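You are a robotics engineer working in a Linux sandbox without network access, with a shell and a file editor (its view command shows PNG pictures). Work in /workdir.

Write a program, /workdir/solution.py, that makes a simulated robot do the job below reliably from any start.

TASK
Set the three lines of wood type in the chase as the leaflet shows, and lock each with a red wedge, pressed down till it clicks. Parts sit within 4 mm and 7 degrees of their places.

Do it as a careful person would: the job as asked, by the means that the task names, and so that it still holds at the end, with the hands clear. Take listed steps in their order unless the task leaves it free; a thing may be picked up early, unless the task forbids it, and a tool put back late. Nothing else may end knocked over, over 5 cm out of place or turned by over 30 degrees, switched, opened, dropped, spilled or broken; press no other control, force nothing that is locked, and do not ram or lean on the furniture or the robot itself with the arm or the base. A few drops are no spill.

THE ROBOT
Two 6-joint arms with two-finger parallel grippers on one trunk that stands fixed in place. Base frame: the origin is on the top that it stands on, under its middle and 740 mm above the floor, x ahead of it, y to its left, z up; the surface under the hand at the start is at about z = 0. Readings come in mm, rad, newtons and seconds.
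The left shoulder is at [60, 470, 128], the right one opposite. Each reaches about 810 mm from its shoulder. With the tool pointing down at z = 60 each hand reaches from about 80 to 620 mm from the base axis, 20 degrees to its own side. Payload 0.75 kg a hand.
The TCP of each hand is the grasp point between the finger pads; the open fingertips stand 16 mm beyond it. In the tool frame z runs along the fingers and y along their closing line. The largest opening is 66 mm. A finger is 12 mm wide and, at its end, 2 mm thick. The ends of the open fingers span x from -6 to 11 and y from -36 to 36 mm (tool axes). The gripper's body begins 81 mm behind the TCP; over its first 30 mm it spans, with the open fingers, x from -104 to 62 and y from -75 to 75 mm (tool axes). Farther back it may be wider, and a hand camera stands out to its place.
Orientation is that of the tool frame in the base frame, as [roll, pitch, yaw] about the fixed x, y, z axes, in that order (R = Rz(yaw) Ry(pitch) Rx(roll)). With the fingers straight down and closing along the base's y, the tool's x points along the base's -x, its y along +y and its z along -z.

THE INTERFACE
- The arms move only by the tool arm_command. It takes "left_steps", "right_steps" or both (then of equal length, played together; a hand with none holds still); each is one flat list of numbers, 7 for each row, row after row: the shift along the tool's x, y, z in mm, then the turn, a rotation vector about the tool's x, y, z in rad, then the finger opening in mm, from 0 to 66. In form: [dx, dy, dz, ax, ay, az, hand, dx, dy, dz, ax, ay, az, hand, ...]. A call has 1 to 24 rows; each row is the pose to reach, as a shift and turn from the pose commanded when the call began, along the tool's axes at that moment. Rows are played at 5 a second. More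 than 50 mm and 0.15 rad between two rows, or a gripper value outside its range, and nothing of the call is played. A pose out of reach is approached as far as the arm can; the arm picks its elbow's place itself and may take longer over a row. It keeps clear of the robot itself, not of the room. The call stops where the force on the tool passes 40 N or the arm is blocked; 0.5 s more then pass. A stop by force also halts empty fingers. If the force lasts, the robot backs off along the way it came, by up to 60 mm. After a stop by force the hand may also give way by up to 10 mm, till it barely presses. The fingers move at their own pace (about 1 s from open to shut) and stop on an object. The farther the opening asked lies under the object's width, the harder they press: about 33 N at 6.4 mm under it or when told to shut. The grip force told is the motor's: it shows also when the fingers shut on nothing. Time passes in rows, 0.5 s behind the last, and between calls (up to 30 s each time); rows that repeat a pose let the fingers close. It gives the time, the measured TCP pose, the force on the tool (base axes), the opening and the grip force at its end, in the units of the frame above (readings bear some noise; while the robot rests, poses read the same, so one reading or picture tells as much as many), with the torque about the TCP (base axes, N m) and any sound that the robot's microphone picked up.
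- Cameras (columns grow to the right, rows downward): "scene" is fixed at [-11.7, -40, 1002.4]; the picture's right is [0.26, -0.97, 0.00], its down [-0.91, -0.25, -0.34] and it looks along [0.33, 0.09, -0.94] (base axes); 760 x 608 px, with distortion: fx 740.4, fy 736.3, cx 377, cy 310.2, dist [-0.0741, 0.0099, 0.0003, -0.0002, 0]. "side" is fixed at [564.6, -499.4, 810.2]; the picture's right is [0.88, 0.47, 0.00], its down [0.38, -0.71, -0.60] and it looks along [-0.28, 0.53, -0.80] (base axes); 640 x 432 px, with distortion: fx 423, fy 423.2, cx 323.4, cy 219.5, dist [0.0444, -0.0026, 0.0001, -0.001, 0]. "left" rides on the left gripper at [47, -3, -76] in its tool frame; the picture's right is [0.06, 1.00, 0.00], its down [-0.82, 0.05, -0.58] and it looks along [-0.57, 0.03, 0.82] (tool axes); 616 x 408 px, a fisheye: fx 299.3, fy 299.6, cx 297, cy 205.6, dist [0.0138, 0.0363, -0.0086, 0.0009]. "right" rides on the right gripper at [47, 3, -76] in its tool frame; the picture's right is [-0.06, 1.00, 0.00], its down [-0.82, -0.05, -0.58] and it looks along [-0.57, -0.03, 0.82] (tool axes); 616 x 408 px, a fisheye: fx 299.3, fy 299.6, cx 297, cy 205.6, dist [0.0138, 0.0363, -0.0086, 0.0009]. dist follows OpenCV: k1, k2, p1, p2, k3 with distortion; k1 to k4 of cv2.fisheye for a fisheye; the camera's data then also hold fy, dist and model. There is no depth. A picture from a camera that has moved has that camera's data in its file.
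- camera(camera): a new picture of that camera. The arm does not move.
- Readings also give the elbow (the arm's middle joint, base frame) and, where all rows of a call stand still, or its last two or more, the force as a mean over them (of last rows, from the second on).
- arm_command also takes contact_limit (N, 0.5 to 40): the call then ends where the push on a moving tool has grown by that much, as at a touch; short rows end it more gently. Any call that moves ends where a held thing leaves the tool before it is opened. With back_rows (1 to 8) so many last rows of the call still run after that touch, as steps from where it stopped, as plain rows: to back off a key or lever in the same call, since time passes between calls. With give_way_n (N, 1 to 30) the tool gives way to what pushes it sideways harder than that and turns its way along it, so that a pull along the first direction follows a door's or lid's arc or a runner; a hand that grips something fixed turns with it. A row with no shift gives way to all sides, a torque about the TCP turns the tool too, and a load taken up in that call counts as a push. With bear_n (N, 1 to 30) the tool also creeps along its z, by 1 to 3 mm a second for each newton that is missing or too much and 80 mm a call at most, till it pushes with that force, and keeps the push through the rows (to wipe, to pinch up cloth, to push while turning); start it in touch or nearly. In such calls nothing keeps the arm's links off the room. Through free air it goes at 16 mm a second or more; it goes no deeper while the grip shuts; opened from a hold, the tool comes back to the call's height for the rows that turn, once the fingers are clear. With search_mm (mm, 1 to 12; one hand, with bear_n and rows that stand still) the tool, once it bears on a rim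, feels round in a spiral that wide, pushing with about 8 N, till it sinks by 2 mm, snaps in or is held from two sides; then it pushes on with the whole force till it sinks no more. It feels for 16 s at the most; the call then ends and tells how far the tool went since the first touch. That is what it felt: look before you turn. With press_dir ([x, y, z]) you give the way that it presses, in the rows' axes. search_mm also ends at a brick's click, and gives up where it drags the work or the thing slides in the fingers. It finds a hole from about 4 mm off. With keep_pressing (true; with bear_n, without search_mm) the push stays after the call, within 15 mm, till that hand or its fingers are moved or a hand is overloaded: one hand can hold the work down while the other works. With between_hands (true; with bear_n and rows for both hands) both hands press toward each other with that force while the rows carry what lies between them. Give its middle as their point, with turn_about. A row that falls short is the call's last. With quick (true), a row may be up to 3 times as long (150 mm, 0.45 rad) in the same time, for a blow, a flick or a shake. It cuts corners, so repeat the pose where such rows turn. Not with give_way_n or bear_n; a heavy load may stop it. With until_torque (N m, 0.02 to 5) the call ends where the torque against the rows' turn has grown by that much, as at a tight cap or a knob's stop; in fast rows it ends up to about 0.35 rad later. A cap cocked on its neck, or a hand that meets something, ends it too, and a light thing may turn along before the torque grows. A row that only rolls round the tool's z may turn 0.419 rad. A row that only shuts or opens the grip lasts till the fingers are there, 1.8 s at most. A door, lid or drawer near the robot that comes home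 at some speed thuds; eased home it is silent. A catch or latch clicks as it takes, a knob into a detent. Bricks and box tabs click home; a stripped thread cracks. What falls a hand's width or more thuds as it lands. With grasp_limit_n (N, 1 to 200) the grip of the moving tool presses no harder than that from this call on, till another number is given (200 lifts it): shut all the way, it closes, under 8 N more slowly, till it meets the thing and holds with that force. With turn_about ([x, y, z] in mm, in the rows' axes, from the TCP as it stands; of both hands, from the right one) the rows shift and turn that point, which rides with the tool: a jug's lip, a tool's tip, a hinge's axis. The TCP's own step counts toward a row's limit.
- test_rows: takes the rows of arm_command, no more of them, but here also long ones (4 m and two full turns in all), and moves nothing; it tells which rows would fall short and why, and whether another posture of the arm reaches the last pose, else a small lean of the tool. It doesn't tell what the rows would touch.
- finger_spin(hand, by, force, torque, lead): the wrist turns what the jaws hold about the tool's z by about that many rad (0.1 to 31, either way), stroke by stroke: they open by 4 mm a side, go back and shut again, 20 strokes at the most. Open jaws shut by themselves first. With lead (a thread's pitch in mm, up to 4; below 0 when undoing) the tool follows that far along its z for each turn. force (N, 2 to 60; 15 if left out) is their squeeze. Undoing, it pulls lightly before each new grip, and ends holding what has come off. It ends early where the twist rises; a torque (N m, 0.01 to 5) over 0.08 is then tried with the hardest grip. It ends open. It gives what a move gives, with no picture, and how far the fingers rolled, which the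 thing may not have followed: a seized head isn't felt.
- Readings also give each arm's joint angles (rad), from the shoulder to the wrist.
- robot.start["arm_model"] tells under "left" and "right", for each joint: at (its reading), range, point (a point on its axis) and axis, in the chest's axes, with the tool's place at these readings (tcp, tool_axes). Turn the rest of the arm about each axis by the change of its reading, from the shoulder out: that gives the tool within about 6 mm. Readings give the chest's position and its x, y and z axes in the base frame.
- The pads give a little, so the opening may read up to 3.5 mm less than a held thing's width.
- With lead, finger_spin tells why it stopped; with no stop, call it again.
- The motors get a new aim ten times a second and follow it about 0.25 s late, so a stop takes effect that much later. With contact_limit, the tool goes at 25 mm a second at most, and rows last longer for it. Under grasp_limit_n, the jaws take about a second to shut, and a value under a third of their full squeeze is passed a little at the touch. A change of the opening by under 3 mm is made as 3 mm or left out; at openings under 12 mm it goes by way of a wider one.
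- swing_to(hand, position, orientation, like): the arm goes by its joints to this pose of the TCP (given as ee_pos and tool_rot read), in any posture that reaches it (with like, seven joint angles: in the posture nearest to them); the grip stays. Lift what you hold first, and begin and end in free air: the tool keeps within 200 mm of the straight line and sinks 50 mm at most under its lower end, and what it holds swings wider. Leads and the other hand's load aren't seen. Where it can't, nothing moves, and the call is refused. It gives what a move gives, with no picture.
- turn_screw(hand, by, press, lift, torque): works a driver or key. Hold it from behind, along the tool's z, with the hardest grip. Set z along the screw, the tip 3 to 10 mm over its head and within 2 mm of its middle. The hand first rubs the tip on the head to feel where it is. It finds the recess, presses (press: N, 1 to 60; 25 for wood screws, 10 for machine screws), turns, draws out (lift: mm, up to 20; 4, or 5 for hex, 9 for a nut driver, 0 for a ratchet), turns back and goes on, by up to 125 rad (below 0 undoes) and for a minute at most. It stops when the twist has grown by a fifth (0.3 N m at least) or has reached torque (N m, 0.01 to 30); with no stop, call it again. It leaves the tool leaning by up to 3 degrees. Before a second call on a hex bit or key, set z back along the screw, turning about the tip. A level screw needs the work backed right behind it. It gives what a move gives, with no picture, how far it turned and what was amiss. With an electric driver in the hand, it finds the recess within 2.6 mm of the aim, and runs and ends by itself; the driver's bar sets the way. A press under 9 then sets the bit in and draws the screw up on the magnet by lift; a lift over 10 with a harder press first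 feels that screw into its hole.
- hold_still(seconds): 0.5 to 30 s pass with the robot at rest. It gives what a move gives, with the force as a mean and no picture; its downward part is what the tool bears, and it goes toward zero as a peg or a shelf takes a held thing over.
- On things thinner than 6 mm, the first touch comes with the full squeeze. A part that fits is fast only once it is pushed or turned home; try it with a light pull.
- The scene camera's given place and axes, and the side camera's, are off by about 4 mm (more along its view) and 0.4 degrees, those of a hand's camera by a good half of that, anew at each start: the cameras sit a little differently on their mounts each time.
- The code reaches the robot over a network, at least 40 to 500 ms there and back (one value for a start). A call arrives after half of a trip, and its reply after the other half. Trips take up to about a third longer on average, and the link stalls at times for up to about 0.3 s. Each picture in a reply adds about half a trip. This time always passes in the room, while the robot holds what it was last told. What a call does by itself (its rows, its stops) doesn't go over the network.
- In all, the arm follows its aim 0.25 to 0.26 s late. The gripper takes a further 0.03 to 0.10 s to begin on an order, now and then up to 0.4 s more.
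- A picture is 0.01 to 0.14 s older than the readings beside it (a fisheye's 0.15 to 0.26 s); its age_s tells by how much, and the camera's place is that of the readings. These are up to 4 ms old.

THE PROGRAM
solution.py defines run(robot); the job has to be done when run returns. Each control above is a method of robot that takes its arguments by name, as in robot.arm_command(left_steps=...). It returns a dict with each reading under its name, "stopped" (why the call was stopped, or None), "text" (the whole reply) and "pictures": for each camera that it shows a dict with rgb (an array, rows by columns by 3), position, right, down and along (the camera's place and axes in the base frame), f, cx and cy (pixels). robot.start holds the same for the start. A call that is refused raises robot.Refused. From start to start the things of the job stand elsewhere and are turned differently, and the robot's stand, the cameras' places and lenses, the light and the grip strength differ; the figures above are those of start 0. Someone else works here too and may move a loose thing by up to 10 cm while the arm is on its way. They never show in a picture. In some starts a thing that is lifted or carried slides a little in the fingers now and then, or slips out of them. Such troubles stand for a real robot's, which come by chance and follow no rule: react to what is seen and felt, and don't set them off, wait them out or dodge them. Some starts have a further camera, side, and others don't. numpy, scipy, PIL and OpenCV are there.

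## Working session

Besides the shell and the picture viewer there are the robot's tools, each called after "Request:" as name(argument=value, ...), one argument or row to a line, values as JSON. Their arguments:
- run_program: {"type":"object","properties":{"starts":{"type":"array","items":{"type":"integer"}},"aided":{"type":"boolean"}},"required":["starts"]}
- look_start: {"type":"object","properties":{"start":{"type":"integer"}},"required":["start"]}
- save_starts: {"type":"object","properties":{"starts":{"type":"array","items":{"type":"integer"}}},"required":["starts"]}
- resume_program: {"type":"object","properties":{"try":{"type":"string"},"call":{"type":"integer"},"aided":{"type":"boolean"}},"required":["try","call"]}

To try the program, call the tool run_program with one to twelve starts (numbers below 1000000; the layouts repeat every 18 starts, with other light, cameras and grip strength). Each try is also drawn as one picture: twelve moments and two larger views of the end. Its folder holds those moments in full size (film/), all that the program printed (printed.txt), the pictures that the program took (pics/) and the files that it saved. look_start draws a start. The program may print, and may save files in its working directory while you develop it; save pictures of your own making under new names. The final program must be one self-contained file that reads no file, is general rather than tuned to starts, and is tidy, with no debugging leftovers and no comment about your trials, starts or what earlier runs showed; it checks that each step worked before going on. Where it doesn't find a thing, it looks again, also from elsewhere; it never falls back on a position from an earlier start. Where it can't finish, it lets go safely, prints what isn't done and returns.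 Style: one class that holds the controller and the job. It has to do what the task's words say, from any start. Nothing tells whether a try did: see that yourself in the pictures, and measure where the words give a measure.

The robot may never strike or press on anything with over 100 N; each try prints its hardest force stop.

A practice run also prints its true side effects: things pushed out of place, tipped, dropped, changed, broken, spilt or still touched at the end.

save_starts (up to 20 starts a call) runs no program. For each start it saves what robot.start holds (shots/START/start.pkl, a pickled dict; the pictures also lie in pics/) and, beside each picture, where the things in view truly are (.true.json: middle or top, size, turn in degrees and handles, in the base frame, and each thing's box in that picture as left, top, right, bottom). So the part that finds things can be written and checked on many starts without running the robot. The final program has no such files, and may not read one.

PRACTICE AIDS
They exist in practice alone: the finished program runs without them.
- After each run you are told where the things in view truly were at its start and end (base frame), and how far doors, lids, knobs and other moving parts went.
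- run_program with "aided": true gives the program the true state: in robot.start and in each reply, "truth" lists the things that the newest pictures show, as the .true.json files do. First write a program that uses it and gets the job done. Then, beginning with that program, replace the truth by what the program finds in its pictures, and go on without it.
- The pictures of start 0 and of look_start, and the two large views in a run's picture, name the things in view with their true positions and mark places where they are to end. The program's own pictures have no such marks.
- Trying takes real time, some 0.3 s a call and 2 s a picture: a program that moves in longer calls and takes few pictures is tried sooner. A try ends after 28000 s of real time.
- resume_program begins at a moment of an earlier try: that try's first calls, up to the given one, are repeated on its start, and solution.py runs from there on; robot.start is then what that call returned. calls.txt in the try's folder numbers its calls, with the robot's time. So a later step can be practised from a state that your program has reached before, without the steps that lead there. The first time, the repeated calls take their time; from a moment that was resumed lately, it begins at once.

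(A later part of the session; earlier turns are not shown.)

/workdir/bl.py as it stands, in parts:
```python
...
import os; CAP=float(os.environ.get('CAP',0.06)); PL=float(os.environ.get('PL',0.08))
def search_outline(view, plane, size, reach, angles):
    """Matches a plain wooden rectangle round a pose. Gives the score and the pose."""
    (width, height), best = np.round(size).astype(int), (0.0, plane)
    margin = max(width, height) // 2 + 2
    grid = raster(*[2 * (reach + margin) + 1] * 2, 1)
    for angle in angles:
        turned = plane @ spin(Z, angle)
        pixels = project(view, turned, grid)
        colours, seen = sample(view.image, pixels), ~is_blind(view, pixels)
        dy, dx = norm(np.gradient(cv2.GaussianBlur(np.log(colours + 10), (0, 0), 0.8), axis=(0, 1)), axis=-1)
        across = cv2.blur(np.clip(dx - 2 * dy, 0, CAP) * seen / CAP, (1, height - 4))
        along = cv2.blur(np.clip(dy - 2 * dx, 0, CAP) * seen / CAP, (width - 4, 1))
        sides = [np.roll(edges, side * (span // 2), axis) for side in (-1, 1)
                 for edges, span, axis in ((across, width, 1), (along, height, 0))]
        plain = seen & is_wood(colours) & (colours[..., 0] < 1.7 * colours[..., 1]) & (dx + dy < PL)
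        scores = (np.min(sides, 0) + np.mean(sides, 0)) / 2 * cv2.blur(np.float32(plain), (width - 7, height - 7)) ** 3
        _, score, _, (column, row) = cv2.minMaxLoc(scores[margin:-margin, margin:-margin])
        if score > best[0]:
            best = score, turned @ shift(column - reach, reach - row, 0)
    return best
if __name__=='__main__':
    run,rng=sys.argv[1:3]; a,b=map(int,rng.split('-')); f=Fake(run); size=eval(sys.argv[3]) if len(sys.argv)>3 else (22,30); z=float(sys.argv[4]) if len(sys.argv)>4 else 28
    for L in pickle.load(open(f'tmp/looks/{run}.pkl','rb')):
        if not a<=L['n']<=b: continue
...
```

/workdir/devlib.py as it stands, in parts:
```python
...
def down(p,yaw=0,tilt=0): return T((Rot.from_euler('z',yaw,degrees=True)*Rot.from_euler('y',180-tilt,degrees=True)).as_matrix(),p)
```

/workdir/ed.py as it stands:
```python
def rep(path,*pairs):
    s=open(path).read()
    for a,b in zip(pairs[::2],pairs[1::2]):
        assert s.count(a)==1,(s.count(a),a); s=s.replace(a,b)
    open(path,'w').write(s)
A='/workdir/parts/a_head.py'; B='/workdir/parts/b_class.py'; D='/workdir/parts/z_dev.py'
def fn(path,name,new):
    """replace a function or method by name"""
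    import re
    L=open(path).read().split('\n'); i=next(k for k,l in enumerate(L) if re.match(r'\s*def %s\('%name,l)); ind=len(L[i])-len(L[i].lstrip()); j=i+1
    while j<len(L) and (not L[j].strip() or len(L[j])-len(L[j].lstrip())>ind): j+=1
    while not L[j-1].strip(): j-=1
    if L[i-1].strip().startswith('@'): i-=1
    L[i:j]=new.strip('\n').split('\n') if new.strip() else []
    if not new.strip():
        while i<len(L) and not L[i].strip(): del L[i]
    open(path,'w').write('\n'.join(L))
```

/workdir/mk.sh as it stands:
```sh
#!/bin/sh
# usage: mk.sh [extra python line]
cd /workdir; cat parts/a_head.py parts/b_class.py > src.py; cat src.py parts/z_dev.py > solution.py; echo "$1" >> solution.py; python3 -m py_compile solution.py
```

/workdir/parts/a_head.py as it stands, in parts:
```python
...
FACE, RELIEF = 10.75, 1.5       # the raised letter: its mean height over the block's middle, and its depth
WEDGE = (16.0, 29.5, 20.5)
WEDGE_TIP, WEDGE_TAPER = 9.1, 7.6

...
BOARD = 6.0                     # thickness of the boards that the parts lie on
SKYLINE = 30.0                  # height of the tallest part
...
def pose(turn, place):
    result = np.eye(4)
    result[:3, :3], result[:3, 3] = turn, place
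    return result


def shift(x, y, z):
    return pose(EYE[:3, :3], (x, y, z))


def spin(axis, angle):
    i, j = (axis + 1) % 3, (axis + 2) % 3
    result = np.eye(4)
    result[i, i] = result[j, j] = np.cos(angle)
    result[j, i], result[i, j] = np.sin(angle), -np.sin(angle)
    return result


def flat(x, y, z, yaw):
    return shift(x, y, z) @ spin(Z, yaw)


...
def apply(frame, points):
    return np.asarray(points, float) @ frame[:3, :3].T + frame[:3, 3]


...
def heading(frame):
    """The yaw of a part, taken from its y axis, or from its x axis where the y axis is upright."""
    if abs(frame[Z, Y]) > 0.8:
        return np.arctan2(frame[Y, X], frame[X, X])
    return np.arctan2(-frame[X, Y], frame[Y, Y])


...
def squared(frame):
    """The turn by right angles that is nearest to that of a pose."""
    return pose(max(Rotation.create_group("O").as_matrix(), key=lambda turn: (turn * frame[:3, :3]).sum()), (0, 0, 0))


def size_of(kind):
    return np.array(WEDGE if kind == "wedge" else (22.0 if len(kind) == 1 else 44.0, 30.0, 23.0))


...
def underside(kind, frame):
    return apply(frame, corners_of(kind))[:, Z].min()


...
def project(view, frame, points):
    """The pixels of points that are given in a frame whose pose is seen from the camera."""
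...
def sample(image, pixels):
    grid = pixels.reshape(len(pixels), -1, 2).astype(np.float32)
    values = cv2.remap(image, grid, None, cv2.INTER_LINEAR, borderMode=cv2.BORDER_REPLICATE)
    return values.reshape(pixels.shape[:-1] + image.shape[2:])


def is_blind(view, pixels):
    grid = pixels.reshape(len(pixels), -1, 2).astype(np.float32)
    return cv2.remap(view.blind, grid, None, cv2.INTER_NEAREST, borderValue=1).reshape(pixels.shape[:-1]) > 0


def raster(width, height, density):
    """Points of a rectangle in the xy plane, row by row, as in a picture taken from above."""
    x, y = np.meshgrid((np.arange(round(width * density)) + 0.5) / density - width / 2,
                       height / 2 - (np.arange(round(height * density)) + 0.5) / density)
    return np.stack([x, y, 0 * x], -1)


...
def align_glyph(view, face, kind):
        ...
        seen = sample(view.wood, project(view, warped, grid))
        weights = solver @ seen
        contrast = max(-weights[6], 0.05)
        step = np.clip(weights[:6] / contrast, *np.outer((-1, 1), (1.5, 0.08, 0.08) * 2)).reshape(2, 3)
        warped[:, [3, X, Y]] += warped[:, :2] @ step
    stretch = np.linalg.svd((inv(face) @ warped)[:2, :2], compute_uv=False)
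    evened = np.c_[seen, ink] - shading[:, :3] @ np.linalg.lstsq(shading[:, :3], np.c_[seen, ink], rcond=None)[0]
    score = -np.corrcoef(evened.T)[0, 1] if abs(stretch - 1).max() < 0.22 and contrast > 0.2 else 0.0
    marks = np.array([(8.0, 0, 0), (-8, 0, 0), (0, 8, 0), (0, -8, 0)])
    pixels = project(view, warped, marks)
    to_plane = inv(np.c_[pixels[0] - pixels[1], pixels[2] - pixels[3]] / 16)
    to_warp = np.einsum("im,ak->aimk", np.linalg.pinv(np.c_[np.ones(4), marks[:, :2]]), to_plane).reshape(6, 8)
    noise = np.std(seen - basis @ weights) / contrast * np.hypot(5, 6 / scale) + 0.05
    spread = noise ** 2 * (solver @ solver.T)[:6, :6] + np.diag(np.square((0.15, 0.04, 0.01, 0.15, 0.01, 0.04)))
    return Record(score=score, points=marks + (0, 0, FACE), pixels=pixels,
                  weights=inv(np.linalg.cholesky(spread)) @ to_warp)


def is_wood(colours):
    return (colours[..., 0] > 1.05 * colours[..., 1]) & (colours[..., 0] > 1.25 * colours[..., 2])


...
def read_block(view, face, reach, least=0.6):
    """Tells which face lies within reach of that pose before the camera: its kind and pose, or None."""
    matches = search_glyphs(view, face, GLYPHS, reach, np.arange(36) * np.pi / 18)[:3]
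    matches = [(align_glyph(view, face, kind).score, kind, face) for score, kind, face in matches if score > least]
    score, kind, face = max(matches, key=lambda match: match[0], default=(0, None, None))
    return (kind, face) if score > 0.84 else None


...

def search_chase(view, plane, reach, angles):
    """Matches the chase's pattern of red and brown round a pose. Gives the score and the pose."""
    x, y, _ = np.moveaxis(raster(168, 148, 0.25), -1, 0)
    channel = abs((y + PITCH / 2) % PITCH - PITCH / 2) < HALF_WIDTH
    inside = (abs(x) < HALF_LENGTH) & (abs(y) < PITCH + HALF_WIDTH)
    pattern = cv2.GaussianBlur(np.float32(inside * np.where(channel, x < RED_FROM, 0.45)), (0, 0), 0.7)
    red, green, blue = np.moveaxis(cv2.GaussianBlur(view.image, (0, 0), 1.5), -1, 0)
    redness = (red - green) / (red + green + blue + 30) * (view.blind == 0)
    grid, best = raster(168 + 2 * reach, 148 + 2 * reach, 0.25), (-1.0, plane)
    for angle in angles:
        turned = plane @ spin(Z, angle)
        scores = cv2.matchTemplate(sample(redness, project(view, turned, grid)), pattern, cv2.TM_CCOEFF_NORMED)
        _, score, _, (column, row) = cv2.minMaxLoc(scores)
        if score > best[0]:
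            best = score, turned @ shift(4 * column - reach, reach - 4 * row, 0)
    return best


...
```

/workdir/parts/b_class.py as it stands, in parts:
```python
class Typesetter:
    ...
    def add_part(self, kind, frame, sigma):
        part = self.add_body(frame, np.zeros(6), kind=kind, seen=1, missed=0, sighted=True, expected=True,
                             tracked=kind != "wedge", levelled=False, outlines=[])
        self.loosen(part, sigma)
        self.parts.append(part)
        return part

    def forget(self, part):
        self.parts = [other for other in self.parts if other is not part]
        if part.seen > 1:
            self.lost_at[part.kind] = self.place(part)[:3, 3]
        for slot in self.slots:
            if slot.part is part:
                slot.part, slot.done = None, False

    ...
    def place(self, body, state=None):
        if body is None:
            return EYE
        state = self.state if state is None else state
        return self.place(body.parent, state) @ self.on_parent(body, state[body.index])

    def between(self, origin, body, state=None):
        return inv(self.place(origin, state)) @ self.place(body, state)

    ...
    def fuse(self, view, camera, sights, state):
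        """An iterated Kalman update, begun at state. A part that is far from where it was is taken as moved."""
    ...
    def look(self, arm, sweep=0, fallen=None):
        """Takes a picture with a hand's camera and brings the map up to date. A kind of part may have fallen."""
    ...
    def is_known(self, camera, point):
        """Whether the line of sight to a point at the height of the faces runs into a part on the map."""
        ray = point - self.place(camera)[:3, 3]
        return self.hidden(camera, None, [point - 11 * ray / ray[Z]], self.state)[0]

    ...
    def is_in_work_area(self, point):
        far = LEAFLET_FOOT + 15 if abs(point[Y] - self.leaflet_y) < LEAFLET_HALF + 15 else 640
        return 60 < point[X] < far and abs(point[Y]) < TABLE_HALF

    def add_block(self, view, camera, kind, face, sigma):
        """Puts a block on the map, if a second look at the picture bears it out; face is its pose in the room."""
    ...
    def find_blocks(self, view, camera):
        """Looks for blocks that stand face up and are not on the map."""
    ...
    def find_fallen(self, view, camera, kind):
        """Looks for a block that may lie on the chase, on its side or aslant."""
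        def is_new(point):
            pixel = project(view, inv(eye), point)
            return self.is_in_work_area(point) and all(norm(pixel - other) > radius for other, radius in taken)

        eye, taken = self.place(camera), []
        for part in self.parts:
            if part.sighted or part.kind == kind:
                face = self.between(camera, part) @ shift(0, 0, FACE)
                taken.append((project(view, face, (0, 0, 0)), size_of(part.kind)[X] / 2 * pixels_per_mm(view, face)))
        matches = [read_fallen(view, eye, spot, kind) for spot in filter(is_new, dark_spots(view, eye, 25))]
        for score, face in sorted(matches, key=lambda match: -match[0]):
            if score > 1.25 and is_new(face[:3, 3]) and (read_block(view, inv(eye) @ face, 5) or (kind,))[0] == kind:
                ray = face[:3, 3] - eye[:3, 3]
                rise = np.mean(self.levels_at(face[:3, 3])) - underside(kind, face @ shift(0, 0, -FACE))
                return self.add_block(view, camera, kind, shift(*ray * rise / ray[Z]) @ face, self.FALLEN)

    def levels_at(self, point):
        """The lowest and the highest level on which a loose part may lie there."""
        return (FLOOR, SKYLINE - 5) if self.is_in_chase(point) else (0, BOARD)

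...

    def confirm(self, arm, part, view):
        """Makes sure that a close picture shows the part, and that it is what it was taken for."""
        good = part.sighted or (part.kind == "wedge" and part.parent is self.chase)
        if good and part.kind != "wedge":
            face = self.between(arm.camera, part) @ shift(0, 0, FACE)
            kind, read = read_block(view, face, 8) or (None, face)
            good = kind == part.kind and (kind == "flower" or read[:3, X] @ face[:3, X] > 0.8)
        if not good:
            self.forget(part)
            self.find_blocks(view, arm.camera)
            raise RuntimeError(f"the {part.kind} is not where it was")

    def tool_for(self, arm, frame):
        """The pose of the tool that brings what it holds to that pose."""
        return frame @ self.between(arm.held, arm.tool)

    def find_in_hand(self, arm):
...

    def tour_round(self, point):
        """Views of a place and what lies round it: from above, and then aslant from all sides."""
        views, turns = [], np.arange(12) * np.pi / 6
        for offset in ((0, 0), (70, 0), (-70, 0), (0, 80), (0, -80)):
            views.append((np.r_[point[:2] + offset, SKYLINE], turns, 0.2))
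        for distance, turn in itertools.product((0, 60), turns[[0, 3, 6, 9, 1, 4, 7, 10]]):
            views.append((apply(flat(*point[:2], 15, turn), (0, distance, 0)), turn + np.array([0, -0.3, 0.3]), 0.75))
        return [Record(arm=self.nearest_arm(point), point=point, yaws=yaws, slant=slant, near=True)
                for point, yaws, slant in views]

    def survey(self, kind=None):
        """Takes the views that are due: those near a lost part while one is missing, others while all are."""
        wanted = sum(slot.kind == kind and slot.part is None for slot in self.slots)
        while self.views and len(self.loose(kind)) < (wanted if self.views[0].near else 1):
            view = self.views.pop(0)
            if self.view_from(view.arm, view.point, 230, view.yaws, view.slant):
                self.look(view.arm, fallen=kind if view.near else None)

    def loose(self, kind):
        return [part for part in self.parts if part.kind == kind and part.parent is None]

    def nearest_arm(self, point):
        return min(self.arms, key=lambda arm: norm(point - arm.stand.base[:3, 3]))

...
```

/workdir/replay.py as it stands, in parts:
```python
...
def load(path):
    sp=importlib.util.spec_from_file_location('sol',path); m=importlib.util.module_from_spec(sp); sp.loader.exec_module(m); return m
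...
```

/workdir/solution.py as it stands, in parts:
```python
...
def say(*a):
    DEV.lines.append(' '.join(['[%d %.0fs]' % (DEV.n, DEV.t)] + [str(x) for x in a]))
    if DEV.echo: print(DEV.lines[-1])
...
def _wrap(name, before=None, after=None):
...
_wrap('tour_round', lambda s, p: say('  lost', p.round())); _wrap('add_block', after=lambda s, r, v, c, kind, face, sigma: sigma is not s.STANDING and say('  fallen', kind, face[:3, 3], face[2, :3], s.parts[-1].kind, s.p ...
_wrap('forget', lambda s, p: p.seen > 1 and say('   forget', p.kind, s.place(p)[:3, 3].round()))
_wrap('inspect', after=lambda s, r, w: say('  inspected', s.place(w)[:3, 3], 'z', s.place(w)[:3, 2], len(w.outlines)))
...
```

```bash
cd /workdir && cp src.py tmp/src_v7.py && cp parts/a_head.py tmp/a_v7.py && cp parts/b_class.py tmp/b_v7.py && cat > tmp/e40.py <<'E'
from ed import *
rep(A,'''def search_chase(view, plane, reach, angles):''','''def search_outline(view, plane, size, reach, angles):
    """Matches a plain wooden rectangle round a pose. Gives the score and the pose."""
    width, height = size[:2].round().astype(int)
    margin = max(width, height) // 2 + 2
    grid, best = raster(*[2 * (reach + margin) + 1] * 2, 1), (0.0, plane)
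    for angle in angles:
        turned = plane @ spin(Z, angle)
        pixels = project(view, turned, grid)
        colours, seen = sample(view.image, pixels), ~is_blind(view, pixels)
        dy, dx = norm(np.gradient(cv2.GaussianBlur(np.log(colours + 10), (0, 0), 0.8), axis=(0, 1)), axis=-1) / 0.06
        upright = cv2.blur(np.clip(dx - 2 * dy, 0, 1) * seen, (1, height - 4))
        level = cv2.blur(np.clip(dy - 2 * dx, 0, 1) * seen, (width - 4, 1))
        sides = [np.roll(edges, side * (span // 2), axis)
                 for side in (-1, 1) for edges, span, axis in ((upright, width, 1), (level, height, 0))]
        plain = seen & is_wood(colours) & (colours[..., 0] < 1.7 * colours[..., 1]) & (dx + dy < 1.3)
        scores = (np.min(sides, 0) + np.mean(sides, 0)) / 2 * cv2.blur(np.float32(plain), (width - 7, height - 7)) ** 3
        _, score, _, (column, row) = cv2.minMaxLoc(scores[margin:-margin, margin:-margin])
        if score > best[0]:
            best = score, turned @ shift(column - reach, reach - row, 0)
    return best


def search_chase(view, plane, reach, angles):''',
'''        marks''' if False else '''    marks = np.array([(8.0, 0, 0), (-8, 0, 0), (0, 8, 0), (0, -8, 0)])
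    pixels = project(view, warped, marks)
''','''    pixels = project(view, warped, MARKS)
''',
'''np.c_[np.ones(4), marks[:, :2]]''','''np.c_[np.ones(4), MARKS[:, :2]]''',
'''points=marks + (0, 0, FACE)''','''points=MARKS + (0, 0, FACE)''',
'''WEDGE = (16.0, 29.5, 20.5)
''','''MARKS = np.array([(8.0, 0, 0), (-8, 0, 0), (0, 8, 0), (0, -8, 0)])      # the points by which a side is tracked
WEDGE = (16.0, 29.5, 20.5)
''')
rep(B,'''                ray = face[:3, 3] - eye[:3, 3]
                rise = np.mean(self.levels_at(face[:3, 3])) - underside(kind, face @ shift(0, 0, -FACE))
                return self.add_block(view, camera, kind, shift(*ray * rise / ray[Z]) @ face, self.FALLEN)
''','''                frame = self.landed(kind, face @ shift(0, 0, -FACE), eye)
                return self.add_block(view, camera, kind, frame @ shift(0, 0, FACE), self.FALLEN)

    def find_upturned(self, view, camera, kind, point):
        """Looks round a point for a block that lies face down."""
        eye, size = self.place(camera), size_of(kind)
        plane = inv(eye) @ shift(*point[:2], BOARD + size[Z])
        score, top = search_outline(view, plane, size, 90, np.arange(30) * np.pi / 30)
        frame = self.landed(kind, eye @ top @ spin(Y, np.pi) @ shift(0, 0, size[Z] / 2), eye)
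        if score > 0.45 and self.is_in_work_area(frame[:3, 3]) and not self.is_known(camera, (eye @ top)[:3, 3]):
            self.see_outline(view, camera, self.add_part(kind, frame, self.FALLEN))

    def see_outline(self, view, camera, part):
        """Tracks a block that does not stand face up by its plain upper side. Tells whether that was seen."""
        frame = self.place(part)
        turn = squared(spin(Z, -heading(frame)) @ frame)
        size = abs(turn[:3, :3]) @ size_of(part.kind)
        top = inv(turn) @ shift(0, 0, size[Z] / 2)
        score, found = search_outline(view, self.between(camera, part) @ top, size, 14, np.arange(-5, 6) * 0.05)
        if score > 0.36:
            sight = Record(body=part, points=apply(top, MARKS), pixels=project(view, found, MARKS),
                           weights=np.eye(8) / 2, outlier=np.inf)
            self.state, self.cov = self.fuse(view, camera, [sight], self.state)
            part.seen += 1
        return score > 0.36

    def landed(self, kind, frame, eye):
        """A part's pose moved along the line of sight to the level on which it most likely lies."""
        ray = frame[:3, 3] - eye[:3, 3]
        return shift(*ray * (np.mean(self.levels_at(frame[:3, 3])) - underside(kind, frame)) / ray[Z]) @ frame
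''')
fn(B,'confirm','''
    def confirm(self, arm, part, view):
        """Makes sure that a close picture shows the part, and that it is what it was taken for."""
        if part.kind == "wedge":
            good = part.sighted or part.parent is self.chase
        elif part.sighted:
            face = self.between(arm.camera, part) @ shift(0, 0, FACE)
            kind, read = read_block(view, face, 8) or (None, face)
            good = kind == part.kind and (kind == "flower" or read[:3, X] @ face[:3, X] > 0.8)
        else:
            good = self.place(part)[Z, Z] < 0.7 and self.see_outline(view, arm.camera, part)
        if not good:
            self.forget(part)
            self.find_blocks(view, arm.camera)
            raise RuntimeError(f"the {part.kind} is not where it was")
''')
fn(B,'tour_round','''
    def tour_round(self, point):
        """Views of a place and what lies round it: from above, aslant from all sides, and last from above again."""
        turns = np.arange(12) * np.pi / 6
        above = [(np.r_[point[:2] + offset, SKYLINE], turns, 0.2)
                 for offset in ((0, 0), (70, 0), (-70, 0), (0, 80), (0, -80))]
        aslant = [(apply(flat(*point[:2], 15, turn), (0, distance, 0)), turn + np.array([0, -0.3, 0.3]), 0.75)
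                  for distance in (0, 60) for turn in turns[[0, 3, 6, 9, 1, 4, 7, 10]]]
        return [Record(arm=self.nearest_arm(point), point=point, yaws=yaws, slant=slant, near=True, last=last)
                for views, last in ((above + aslant, False), (above, True)) for point, yaws, slant in views]
''')
rep(B,'''                self.look(view.arm, fallen=kind if view.near else None)
''','''                picture = self.look(view.arm, fallen=kind if view.near else None)
                if view.near and view.last and kind != "wedge" and len(self.loose(kind)) < wanted:
                    self.find_upturned(picture, view.arm.camera, kind, view.point)
''')
rep(D,'''_wrap('forget',''','''_wrap('see_outline', after=lambda s, r, v, c, p: say('  outline', p.kind, r, s.place(p)[:3, 3], s.place(p)[2, :3], round(np.degrees(heading(s.place(p))))))
_wrap('forget',''')
E
PYTHONPATH=. python3 tmp/e40.py && ./mk.sh "DEV.faults={4:'drop',11:'drop'}" && awk 'length>120' src.py; grep -n "marks" src.py; tail -3 runs/020_start150/solution.py
```

```text
507:    """Warps a face onto the picture. Gives the score, four marks on it, their pixels and their weights."""
    print(DEV.lines[-1], 'troubles', sum(' XX ' in l for l in DEV.lines))
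    if type(robot).__name__ not in ('Fake', 'F'): _pk.dump(DEV.log, open('log.pkl', 'wb')); open('dev.txt', 'w').write('\n'.join(DEV.lines) + '\n')
DEV.faults={4:'drop',11:'drop',-2:'drop',-5:'drop'}
```

Request:
run_program(
  starts=[150,157,155,160],
  aided=true,
)

```text
start 150: the program ran to its end; ended at 1422 s after 692 calls; force stops 0; side effects: none; picture: runs/021_start150/film.png
truly, at the start (base frame, mm): type chase middle [261.0, 68.0, 7.0], turned 179.0 degrees; letter t block middle [434.0, -207.0, 18.0], turned -40.0 degrees; letter e block middle [437.0, 379.0, 18.0], turned -90.0 degrees; letter a block middle [298.0, -186.0, 18.0], turned -129.0 degrees; letter r block middle [345.0, 389.0, 18.0], turned 74.0 degrees; leaf ornament middle [288.0, 380.0, 18.0], turned -5.0 degrees; flower ornament middle [329.0, -252.0, 18.0], turned 112.0 degrees; letter g block middle [332.0, 267.0, 18.0], turned 142.0 degrees; letter l block middle [281.0, 265.0, 18.0], turned -90.0 degrees; letter u block middle [463.0, -141.0, 18.0], turned -160.0 degrees; letter e block middle [415.0, -154.0, 18.0], turned -121.0 degrees; letter c block middle [364.0, -328.0, 18.0], turned 99.0 degrees; letter r block middle [256.0, -138.0, 18.0], turned -161.0 degrees; letter e block middle [363.0, 211.0, 18.0], turned -99.0 degrees; letter a block middle [431.0, 267.0, 18.0], turned -99.0 degrees; letter t block middle [283.0, 200.0, 18.0], turned -148.0 degrees
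truly, at the end (base frame, mm): type chase middle [261.0, 68.0, 7.0], turned 179.0 degrees; letter t block middle [196.0, 19.0, 17.0], turned 179.0 degrees; letter e block middle [307.0, 68.0, 17.0], turned 179.0 degrees; letter a block middle [240.0, 19.0, 17.0], turned 179.0 degrees; letter r block middle [262.0, 19.0, 17.0], turned 179.0 degrees; leaf ornament middle [295.0, 18.0, 17.0], turned 179.0 degrees; flower ornament middle [208.0, 68.0, 17.0], turned 179.0 degrees; letter g block middle [241.0, 69.0, 17.0], turned 179.0 degrees; letter l block middle [263.0, 68.0, 17.0], turned 179.0 degrees; letter u block middle [285.0, 68.0, 17.0], turned 179.0 degrees; letter e block middle [218.0, 19.0, 17.0], turned 179.0 degrees; letter c block middle [198.0, 119.0, 17.0], turned 179.0 degrees; letter r block middle [220.0, 119.0, 17.0], turned 179.0 degrees; letter e block middle [308.0, 116.0, 17.0], turned 179.0 degrees; letter a block middle [264.0, 118.0, 17.0], turned 179.0 degrees; letter t block middle [286.0, 118.0, 17.0], turned 179.0 degrees
[692 1422s] END done 19 cpu 109 troubles 11

start 157: the program ran to its end; ended at 1343 s after 487 calls; force stops 0; side effects: none; picture: runs/021_start157/film.png
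truly, at the start (base frame, mm): type chase middle [306.0, 34.0, 7.0], turned 54.0 degrees; letter t block middle [434.0, -198.0, 18.0], turned -97.0 degrees; letter e block middle [414.0, 398.0, 18.0], turned 85.0 degrees; letter a block middle [364.0, -193.0, 18.0], turned -98.0 degrees; letter r block middle [464.0, 188.0, 18.0], turned 87.0 degrees; leaf ornament middle [288.0, 380.0, 18.0], turned -5.0 degrees; flower ornament middle [347.0, -282.0, 18.0], turned -132.0 degrees; letter g block middle [431.0, 325.0, 18.0], turned -92.0 degrees; letter l block middle [324.0, 248.0, 18.0], turned 36.0 degrees; letter u block middle [318.0, -200.0, 18.0], turned -14.0 degrees; letter e block middle [432.0, -242.0, 18.0], turned 179.0 degrees; letter c block middle [434.0, -309.0, 18.0], turned -84.0 degrees; letter r block middle [283.0, -252.0, 18.0], turned -62.0 degrees; letter e block middle [285.0, 314.0, 18.0], turned 163.0 degrees; letter a block middle [378.0, 204.0, 18.0], turned -176.0 degrees; letter t block middle [386.0, 278.0, 18.0], turned 82.0 degrees
truly, at the end (base frame, mm): type chase middle [306.0, 34.0, 7.0], turned 54.0 degrees; letter t block middle [431.0, -199.0, 18.0], turned -97.0 degrees; letter e block middle [278.0, -4.0, 17.0], turned 54.0 degrees; letter a block middle [364.0, -193.0, 18.0], turned -98.0 degrees; letter r block middle [448.0, 132.0, 12.0], turned -60.0 degrees; leaf ornament middle [245.0, 35.0, 17.0], turned 54.0 degrees; flower ornament middle [337.0, 77.0, 17.0], turned -126.0 degrees; letter g block middle [317.0, 51.0, 17.0], turned 54.0 degrees; letter l block middle [304.0, 33.0, 17.0], turned 54.0 degrees; letter u block middle [292.0, 15.0, 17.0], turned 54.0 degrees; letter e block middle [432.0,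 -242.0, 18.0], turned 179.0 degrees; letter c block middle [383.0, 56.0, 17.0], turned 55.0 degrees; letter r block middle [265.0, 62.0, 17.0], turned 54.0 degrees; letter e block middle [291.0, 97.0, 17.0], turned 54.0 degrees; letter a block middle [278.0, 80.0, 17.0], turned 54.0 degrees; letter t block middle [304.0, 115.0, 17.0], turned 54.0 degrees
Stopped: no arm can take the R to its place
Not done: the R of line 3.
Not done: the E of line 3.
Not done: the A of line 3.
Not done: the T of line 3.
Not done: the E of line 3.
Not done: the wedge of line 1.
Not done: the wedge of line 2.
Not done: the wedge of line 3.
[487 1342s] END done 11 cpu 193 troubles 22

start 155: the program ran to its end; ended at 1245 s after 574 calls; force stops 0; side effects: none; picture: runs/021_start155/film.png
truly, at the start (base frame, mm): type chase middle [367.0, -6.0, 7.0], turned -85.0 degrees; letter t block middle [459.0, -263.0, 18.0], turned 8.0 degrees; letter e block middle [304.0, 283.0, 18.0], turned -113.0 degrees; letter a block middle [355.0, -366.0, 18.0], turned 70.0 degrees; letter r block middle [364.0, 331.0, 18.0], turned -82.0 degrees; leaf ornament middle [288.0, 330.0, 18.0], turned -5.0 degrees; flower ornament middle [320.0, -302.0, 18.0], turned -151.0 degrees; letter g block middle [460.0, 267.0, 18.0], turned -154.0 degrees; letter l block middle [281.0, 215.0, 18.0], turned -90.0 degrees; letter u block middle [407.0, -184.0, 18.0], turned 49.0 degrees; letter e block middle [256.0, -346.0, 18.0], turned 150.0 degrees; letter c block middle [301.0, -371.0, 18.0], turned -149.0 degrees; letter r block middle [377.0, -286.0, 18.0], turned -13.0 degrees; letter e block middle [298.0, 173.0, 18.0], turned -23.0 degrees; letter a block middle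 [407.0, 232.0, 18.0], turned 71.0 degrees; letter t block middle [353.0, 186.0, 18.0], turned 174.0 degrees
truly, at the end (base frame, mm): type chase middle [367.0, -7.0, 7.0], turned -85.0 degrees; letter t block middle [315.0, 13.0, 17.0], turned -84.0 degrees; letter e block middle [314.0, 35.0, 17.0], turned -84.0 degrees; letter a block middle [417.0, -22.0, 17.0], turned -85.0 degrees; letter r block middle [416.0, 0.0, 17.0], turned -85.0 degrees; leaf ornament middle [414.0, 33.0, 17.0], turned -85.0 degrees; flower ornament middle [371.0, -59.0, 17.0], turned 95.0 degrees; letter g block middle [369.0, -26.0, 17.0], turned -85.0 degrees; letter l block middle [366.0, -4.0, 17.0], turned -85.0 degrees; letter u block middle [365.0, 17.0, 17.0], turned -85.0 degrees; letter e block middle [319.0, -31.0, 17.0], turned -85.0 degrees; letter c block middle [322.0, -75.0, 17.0], turned -85.0 degrees; letter r block middle [320.0, -53.0, 17.0], turned -85.0 degrees; letter e block middle [363.0, 39.0, 17.0], turned -85.0 degrees; letter a block middle [318.0, -9.0, 17.0], turned -85.0 degrees; letter t block middle [422.0, -66.0, 17.0], turned -85.0 degrees
[574 1245s] END done 19 cpu 75 troubles 3

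start 160: the program ran to its end; ended at 770 s after 364 calls; force stops 0; side effects: none; picture: runs/021_start160/film.png
truly, at the start (base frame, mm): type chase middle [263.0, 36.0, 7.0], turned -78.0 degrees; letter t block middle [359.0, -316.0, 18.0], turned 69.0 degrees; letter e block middle [374.0, 267.0, 18.0], turned -88.0 degrees; letter a block middle [292.0, -302.0, 18.0], turned 76.0 degrees; letter r block middle [499.0, 325.0, 12.0], turned 178.0 degrees; leaf ornament middle [288.0, 380.0, 18.0], turned -5.0 degrees; flower ornament middle [359.0, -255.0, 18.0], turned 9.0 degrees; letter g block middle [368.0, 360.0, 18.0], turned 88.0 degrees; letter l block middle [290.0, 285.0, 18.0], turned 95.0 degrees; letter u block middle [409.0, -126.0, 18.0], turned 133.0 degrees; letter e block middle [368.0, -204.0, 18.0], turned 146.0 degrees; letter c block middle [301.0, -230.0, 18.0], turned -6.0 degrees; letter r block middle [267.0, -168.0, 18.0], turned 12.0 degrees; letter e block middle [363.0, 211.0, 18.0], turned -99.0 degrees; letter a block middle [431.0, 267.0, 18.0], turned -99.0 degrees; letter t block middle [317.0, 206.0, 18.0], turned 91.0 degrees
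truly, at the end (base frame, mm): type chase middle [168.0, 18.0, 7.0], turned -82.0 degrees; letter t block middle [226.0, -38.0, 17.0], turned -82.0 degrees; letter e block middle [374.0, 267.0, 18.0], turned -88.0 degrees; letter a block middle [220.0, 5.0, 17.0], turned -82.0 degrees; letter r block middle [217.0, 27.0, 17.0], turned -82.0 degrees; leaf ornament middle [212.0, 60.0, 17.0], turned -82.0 degrees; flower ornament middle [175.0, -34.0, 17.0], turned 98.0 degrees; letter g block middle [170.0, -1.0, 17.0], turned -82.0 degrees; letter l block middle [167.0, 20.0, 17.0], turned -82.0 degrees; letter u block middle [165.0, 43.0, 17.0], turned -83.0 degrees; letter e block middle [161.0, 64.0, 17.0], turned -82.0 degrees; letter c block middle [128.0, -52.0, 17.0], turned -82.0 degrees; letter r block middle [325.0, 102.0, 12.0], turned 67.0 degrees; letter e block middle [363.0, 211.0, 18.0], turned -99.0 degrees; letter a block middle [431.0, 267.0, 18.0], turned -99.0 degrees; letter t block middle [317.0, 206.0, 18.0], turned 91.0 degrees
Stopped: no arm can take the R to its place
Not done: the R of line 3.
Not done: the E of line 3.
Not done: the A of line 3.
Not done: the T of line 3.
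Not done: the E of line 3.
Not done: the wedge of line 1.
Not done: the wedge of line 2.
Not done: the wedge of line 3.
[364 770s] END done 11 cpu 63 troubles 23
```

```bash
cd /workdir; for r in 150 157 155 160; do echo "== $r"; grep -E "FAULT|XX|lost|fallen|outline|follow_chase|calibrated" runs/021_start$r/dev.txt | cut -c1-150 | uniq -f2 | head -34; done; grep -E "placed" runs/021_start160/dev.txt | cut -c1-120; grep -E "placed" runs/019_start160/dev.txt | cut -c1-120 | sed -n '1p;$p'
```

```text
== 150
[22 48s] calibrated right fingers 4 mount [-0.6  1.6  3.5] off [  42.3    4.2    0.1 -137.6   -3.2   23.5]
[59 133s] calibrated left fingers 4 mount [2.1 0.6 1.6] off [ 16.7   4.3   2.3 -24.1  38.7  22.2]
[139 283s]   FAULT drop R
[140 287s]    XX swing the R slipped out of the fingers
[140 287s]   lost [ 257. -142.   70.]
[143 291s]   fallen R [ 256.9 -142.6   25.2] [-0. -0.  1.] R [ 256.6 -142.9   14. ]
[239 472s]    XX pick the U is not where it was
[239 472s]   lost [ 463. -143.   17.]
[245 484s]   fallen U [ 400.4 -155.3   25.2] [ 0. -0.  1.] U [ 400.  -155.4   15.7]
[268 529s]   FAULT drop E
[270 535s]    XX swing the E slipped out of the fingers
[270 535s]   lost [343. 130.  71.]
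[291 595s]   fallen E [384.7 155.8  14. ] [ 1.  0. -0.] E [373.6 152.5  11.9]
[456 916s]    XX lower the left hand met something on its way down
[459 927s]   outline E True [371.1 152.2   9.8] [ 1.  -0.   0.1] -161
[460 930s]    XX lower the left hand met something on its way down
[466 950s]   outline E True [370.8 151.9  10. ] [ 1.  -0.   0.1] -161
[467 952s]    XX lower the left hand met something on its way down
[471 965s]   outline E True [371.5 152.1  10.1] [ 1.  -0.   0.1] -161
[472 968s]    XX lower the left hand met something on its way down
[476 980s]   outline E True [373.  152.3  10.3] [ 1.  -0.   0.1] -161
[477 983s]    XX lower the left hand met something on its way down
[481 995s]   outline E True [372.6 151.2  10.3] [ 1.  -0.   0.1] -160
[482 998s]    XX lower the left hand met something on its way down
[484 1004s]   outline E True [370.1 149.5  10.9] [ 1.  -0.   0.1] -164
[490 1017s]    XX pick the fingers missed the E
[548 1132s]   lost [405. 342.   7.]
[613 1263s]   lost [340. 477.   2.]
== 157
[20 50s] calibrated right fingers 4 mount [ 2.2 -0.8  2. ] off [  0.6  -0.7   9.1   6.9 -33.3  11.8]
[57 146s] calibrated left fingers 4 mount [-1.8 -1.9 -0.9] off [  7.6  -3.5  -2.4 -28.  -19.1 -17.6]
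[132 313s]   FAULT drop R
[133 316s]    XX swing the R slipped out of the fingers
[133 316s]   lost [468. 189.  70.]
[190 509s]   outline R True [453.9 133.3  14.8] [-0. -0. -1.] 120
[310 773s]   FAULT drop E
[311 778s]    XX swing the E slipped out of the fingers
[311 778s]   lost [ 449. -188.  111.]
[423 1092s]   outline R False [454.1 133.3  14.7] [-0.  0. -1.] 120
[423 1092s]    XX pick the R is not where it was
[423 1092s]   lost [454. 133.  15.]
[477 1293s]   outline R True [452.8 131.8  14.4] [ 0.  0. -1.] 122
[480 1305s]   outline R True [453.8 132.1  13.8] [ 0.  0. -1.] 122
[481 1308s]    XX lower the left hand met something on its way down
[483 1313s]   outline R True [453.7 132.   13.8] [ 0.  0. -1.] 124
[484 1316s]    XX lower the left hand met something on its way down
[484 1316s]    XX advance no arm can take the R to its place
== 155
[19 45s] calibrated right fingers 4 mount [-0.4  1.3  0.4] off [  22.4    8.8    6.3 -134.2   26.8  -53.7]
[58 137s] calibrated left fingers 4 mount [-0.5 -0.9 -3.4] off [  9.8   0.6  -8.3 -72.3  -7.2 -28.3]
[81 192s]    XX pick the T is not where it was
[81 192s]   lost [ 458. -273.   17.]
[87 207s]   fallen T [ 397.2 -248.8   25.2] [-0. -0.  1.] T [ 396.8 -248.9   14.3]
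[147 330s]   FAULT drop R
[149 338s]    XX swing the R slipped out of the fingers
[149 338s]   lost [418.  -3.  51.]
[154 351s]   fallen R [415.1 -10.8  37.2] [ 0. -0.  1.] R [418.3  -7.1  15. ]
[266 573s]   FAULT drop E
[268 579s]    XX swing the E slipped out of the fingers
[268 579s]   lost [356.  58.  73.]
[271 583s]   fallen E [372.   63.9  37.2] [ 0. -0.  1.] E [371.8  63.8  24.9]
[406 860s]   lost [366. 136.  19.]
== 160
[26 61s]    XX calibrate the chase did not stay in view of the right camera
[43 98s] calibrated right fingers 4 mount [-0.3  3.3  4. ] off [  4.7  -1.6   8.4 -25.5 -17.5  -4.8]
[82 187s] calibrated left fingers 4 mount [ 2.3 -0.7  1.7] off [  7.   -0.7   3.3 -53.9 -29.2  -0. ]
[162 346s]   FAULT drop R
[164 353s]    XX swing the R slipped out of the fingers
[164 353s]   lost [242. -16.  75.]
[169 362s]   fallen R [327.2  94.2  25.3] [-0. -0.  1.] R [326.4  99.    6.3]
[283 588s]   FAULT drop L
[285 596s]    XX swing the L slipped out of the fingers
[285 596s]   lost [242.   0.  83.]
[290 607s]   fallen L [294.5 -35.2  25.2] [-0.  0.  1.] L [296.3 -35.5  11.8]
[362 746s]    XX advance no arm can take the R to its place
[121 269s]   placed T [ 0.4  0.5  0.1  0.8 -0.   0.1] True chase [169.   14.7] -82.3
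[138 296s]   placed E [-0.3 -0.2  0.   0.4 -0.2  0.2] True chase [169.2  14.5] -82.4
[157 335s]   placed A [-0.9 -0.3 -0.1  0.2 -0.2  0.1] True chase [169.2  13.9] -82.3
[189 406s]   placed R [-0.   0.9 -0.4 -0.1  0.6 -0.3] True chase [169.   13.8] -82.3
[207 435s]   placed leaf [ 0.5  0.2 -0.1  0.2  0.4 -0.1] True chase [168.8  14. ] -82.4
[225 467s]   placed flower [-0.2 -0.4 -0.2 -0.2  0.2 -0. ] True chase [168.7  14.3] -82.4
[260 537s]   placed G [-0.6 -0.4  0.5  0.4  0.2  0.9] True chase [169.   14.6] -82.4
[309 647s]   placed L [-0.4 -0.6  0.2 -0.2  0.6  0.3] True chase [169.   14.5] -82.3
[326 679s]   placed U [-0.6 -0.   0.   0.   0.3 -0.5] True chase [168.7  14.7] -82.3
[344 715s]   placed E [-0.5  0.2  0.1  0.4  0.3 -0.5] True chase [168.5  14.3] -82.2
[362 746s]   placed C [-0.4  0.1  0.6  0.2  0.4 -0.2] True chase [168.4  14.2] -82.2
[96 214s]   placed T [ 0.5  0.6 -0.1  0.5 -0.   0.5] True chase [265.5  33.7] -78.5
[483 971s]   placed wedge [-1.2  0.   0.1  0.2  0.4  0. ] False chase [265.9  34.4] -78.4
```

```bash
cd /workdir && python3 - <<'E'
import pickle,numpy as np
S=pickle.load(open('shots/3/start.pkl','rb'))
for k,v in S['arm_model']['right'].items(): print(k,np.round(v,2).tolist())
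E
cat reach.py; sed -n 1,45p runs/021_start160/dev.txt | cut -c1-140
```

```text
at [0.71, 0.15, 0.0, 1.43, 0.0, 1.58, 0.71]
range [[-3.05, 3.05], [-1.82, 1.22], [0.0, 0.0], [0.03, 3.11], [-3.05, 3.05], [-1.83, 2.2], [-3.05, 3.05]]
point [[60.0, -470.0, -48.0], [60.0, -470.0, 0.0], [60.0, -470.0, 0.0], [138.1, -402.4, 287.9], [289.3, -271.4, 286.7], [364.9, -206.0, 286.1], [363.8, -206.8, 181.3]]
axis [[0.0, 0.0, 1.0], [-0.65, 0.76, 0.0], [0.0, 0.0, 0.0], [-0.65, 0.76, 0.0], [0.76, 0.65, -0.01], [-0.65, 0.76, 0.0], [-0.01, -0.01, -1.0]]
import numpy as np,itertools
from replay import Fake,load
m=load('/workdir/solution.py'); f=Fake('019_start163'); job=m.Typesetter(m._Rec(f)); job.travel=lambda *a:None
for x in (160,200,260,330,400,430):
    row=[]
    for y in (0,60,120,160):
        n=[]
        for arm in job.arms:
            mid=np.array([x,y,0.]); ah=np.arctan2(*(mid-arm.stand.base[:3,3])[[1,0]])
            n.append(sum(job.view_from(arm,mid,d,ah+t+np.array([-.3,0,.3]),.27) for d,t in job.CALIBRATION_VIEWS))
        bad=0; worst=0; S=[job.solver(a) for a in job.arms]
        for yaw in np.arange(8)*np.pi/4+.1:
            job.chase.base=m.flat(x,y,0,yaw); w=0
            for s in (job.slots[i] for i in (0,5,10,15,16,17,18)):
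                g=job.chase.base@s.frame; start=m.flat(300,300,17.5,0)
                gs=[g,g@m.spin(2,np.pi)] if s.kind in('wedge','flower') else [g]
                w=max(w,min(job.effort(j,G@grip,38) for G in gs for grip in job.grips(s.kind,start,G) for j in S))
            bad+=w==np.inf; worst=max(worst,w if w<np.inf else 0)
        row.append('%d,%d bad%d w%.1f'%(*n,bad,worst))
    print(x,' | '.join(row))
[1 4s]     travel r [ 200. -430.  250.] err [ 0.9 -1.3 -1.6]
[2 8s]     travel l [200. 430. 250.] err [ 0.5  1.  -1.6]
[7 16s]     travel r [262.  19. 146.] err [-0.9  0.7 -2.9]
[8 16s]     look r chase  miss: dtool [0.4 2.9 3.6 1.5 0.1 0.4] 
[9 19s]     travel r [264.  31. 108.] err [-1.   0.3 -3.7]
[10 19s]     look r chase  miss: dtool [ 0.7 -1.2 -0.4 -0.1  0.2 -0.1] 
[11 24s]     travel r [260.  36.  88.] err [ 1.1  0.2 -5.2]
[12 24s]     look r   miss: dtool [-0.  0.  0.  0.  0. -0.] 
[14 32s]     travel r [264.  33.  88.] err [ 0.1 -1.1  2. ]
[15 32s]     look r   miss: dtool [-0. -0.  0.  0. -0.  0.] 
[16 38s]     travel r [261.  31.  88.] err [-0.9 -0.3  0.3]
[17 38s]     look r   miss: dtool [ 0.  0.  0.  0. -0. -0.] 
[19 47s]     travel r [272.  27. 137.] err [-2.  -0.3 -2.2]
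[20 47s]     look r   miss: dtool [ 0. -0.  0. -0. -0. -0.] 
[22 55s]     travel r [250.  32. 137.] err [-1.1  0.6 -0.3]
[23 55s]     look r   miss: dtool [-0. -0.  0.  0.  0. -0.] 
[25 61s]     travel r [ 200. -430.  250.] err [ 0.  -2.2 -1.2]
[26 61s]    XX calibrate the chase did not stay in view of the right camera
[30 68s]     travel r [172. -36. 138.] err [-0.9  1.1 -1.4]
[31 68s]     look r chase  miss: dtool [ 4.7  4.1  2.7  1.7 -0.1 -0. ] 
[32 72s]     travel r [179. -13. 103.] err [ 0.6 -0.7 -0.4]
[33 72s]     look r chase  miss: dtool [ 0.3 -0.9 -0.1 -0.   0.4  0. ] 
[35 79s]     travel r [186.  18.  86.] err [-0.  -0.4 -1.1]
[36 79s]     look r chase  miss: dtool [ 0.2  0.1 -0.1  0.2 -0.3 -0.1] 
[38 88s]     travel r [188.  23.  85.] err [-0.1 -0.3 -2.7]
[39 88s]     look r chase  miss: dtool [ 0.3 -0.1 -0.   0.  -0.   0. ] 
[40 93s]     travel r [185.   0.  85.] err [0.1 0.5 0.9]
[41 93s]     look r chase  miss: dtool [ 0.2  0.4  0.   0.  -0.1  0. ] 
[42 98s]     travel r [ 200. -430.  250.] err [ 0.4 -1.4 -0.4]
[43 98s] calibrated right fingers 4 mount [-0.3  3.3  4. ] off [  4.7  -1.6   8.4 -25.5 -17.5  -4.8]
[44 103s]     travel r [ 192. -141.  180.] err [-0.8  0.6  0.3]
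[45 103s]     look r chase RA miss: dtool [ 2.   0.2  0.1 -0.2 -0.  -0. ] 
[46 108s]     travel r [ 272. -141.  180.] err [ 0.6 -0.9 -0. ]
[47 108s]     look r chase RAwfUPTC miss: dtool [ 0.1 -0.2  0.  -0.2  0.1  0. ] 
[48 112s]     travel r [ 352. -141.  180.] err [ 0.3 -0.6 -1. ]
[49 112s]     look r chase fUPTEE miss: dtool [ 0.  -0.2 -0.4 -0.1  0.2  0.1] 
[50 117s]     travel r [ 431. -142.  180.] err [ 0.8  0.2 -0.1]
[51 117s]     look r  UTE miss: dtool [ 0.8 -0.4  0.1 -0.   0.  -0. ] 
[52 120s]     travel r [ 474. -142.  176.] err [-0.6  0.9 -3.7]
[53 120s]     look r   miss: dtool [-0.  0.  0.  0. -0.  0.] 
[54 124s]     travel r [ 510. -372.  180.] err [ 0.2  0.2 -2.9]
[55 124s]     look r   miss: dtool [-0.  0.  0. -0.  0.  0.] 
[56 129s]     travel r [ 431. -372.  180.] err [-0.1  0.3 -2. ]
[57 129s]     look r  E miss: dtool [-0.4  1.1 -0.6 -0.1 -0.1 -0.1] 
[58 133s]     travel r [ 351. -372.  180.] err [0.3 0.5 0.1]Traceback (most recent call last):
  File "<stdin>", line 3, in <module>
    return _wrapfunc(a, 'round', decimals=decimals, out=out)
    return _wrapit(obj, method, *args, **kwds)
    result = getattr(arr, method)(*args, **kwds)
numpy._core._exceptions._UFuncOutputCastingError: Cannot cast ufunc 'multiply' output from dtype('float64') to dtype('bool') with casting rule 'same_kind'
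```

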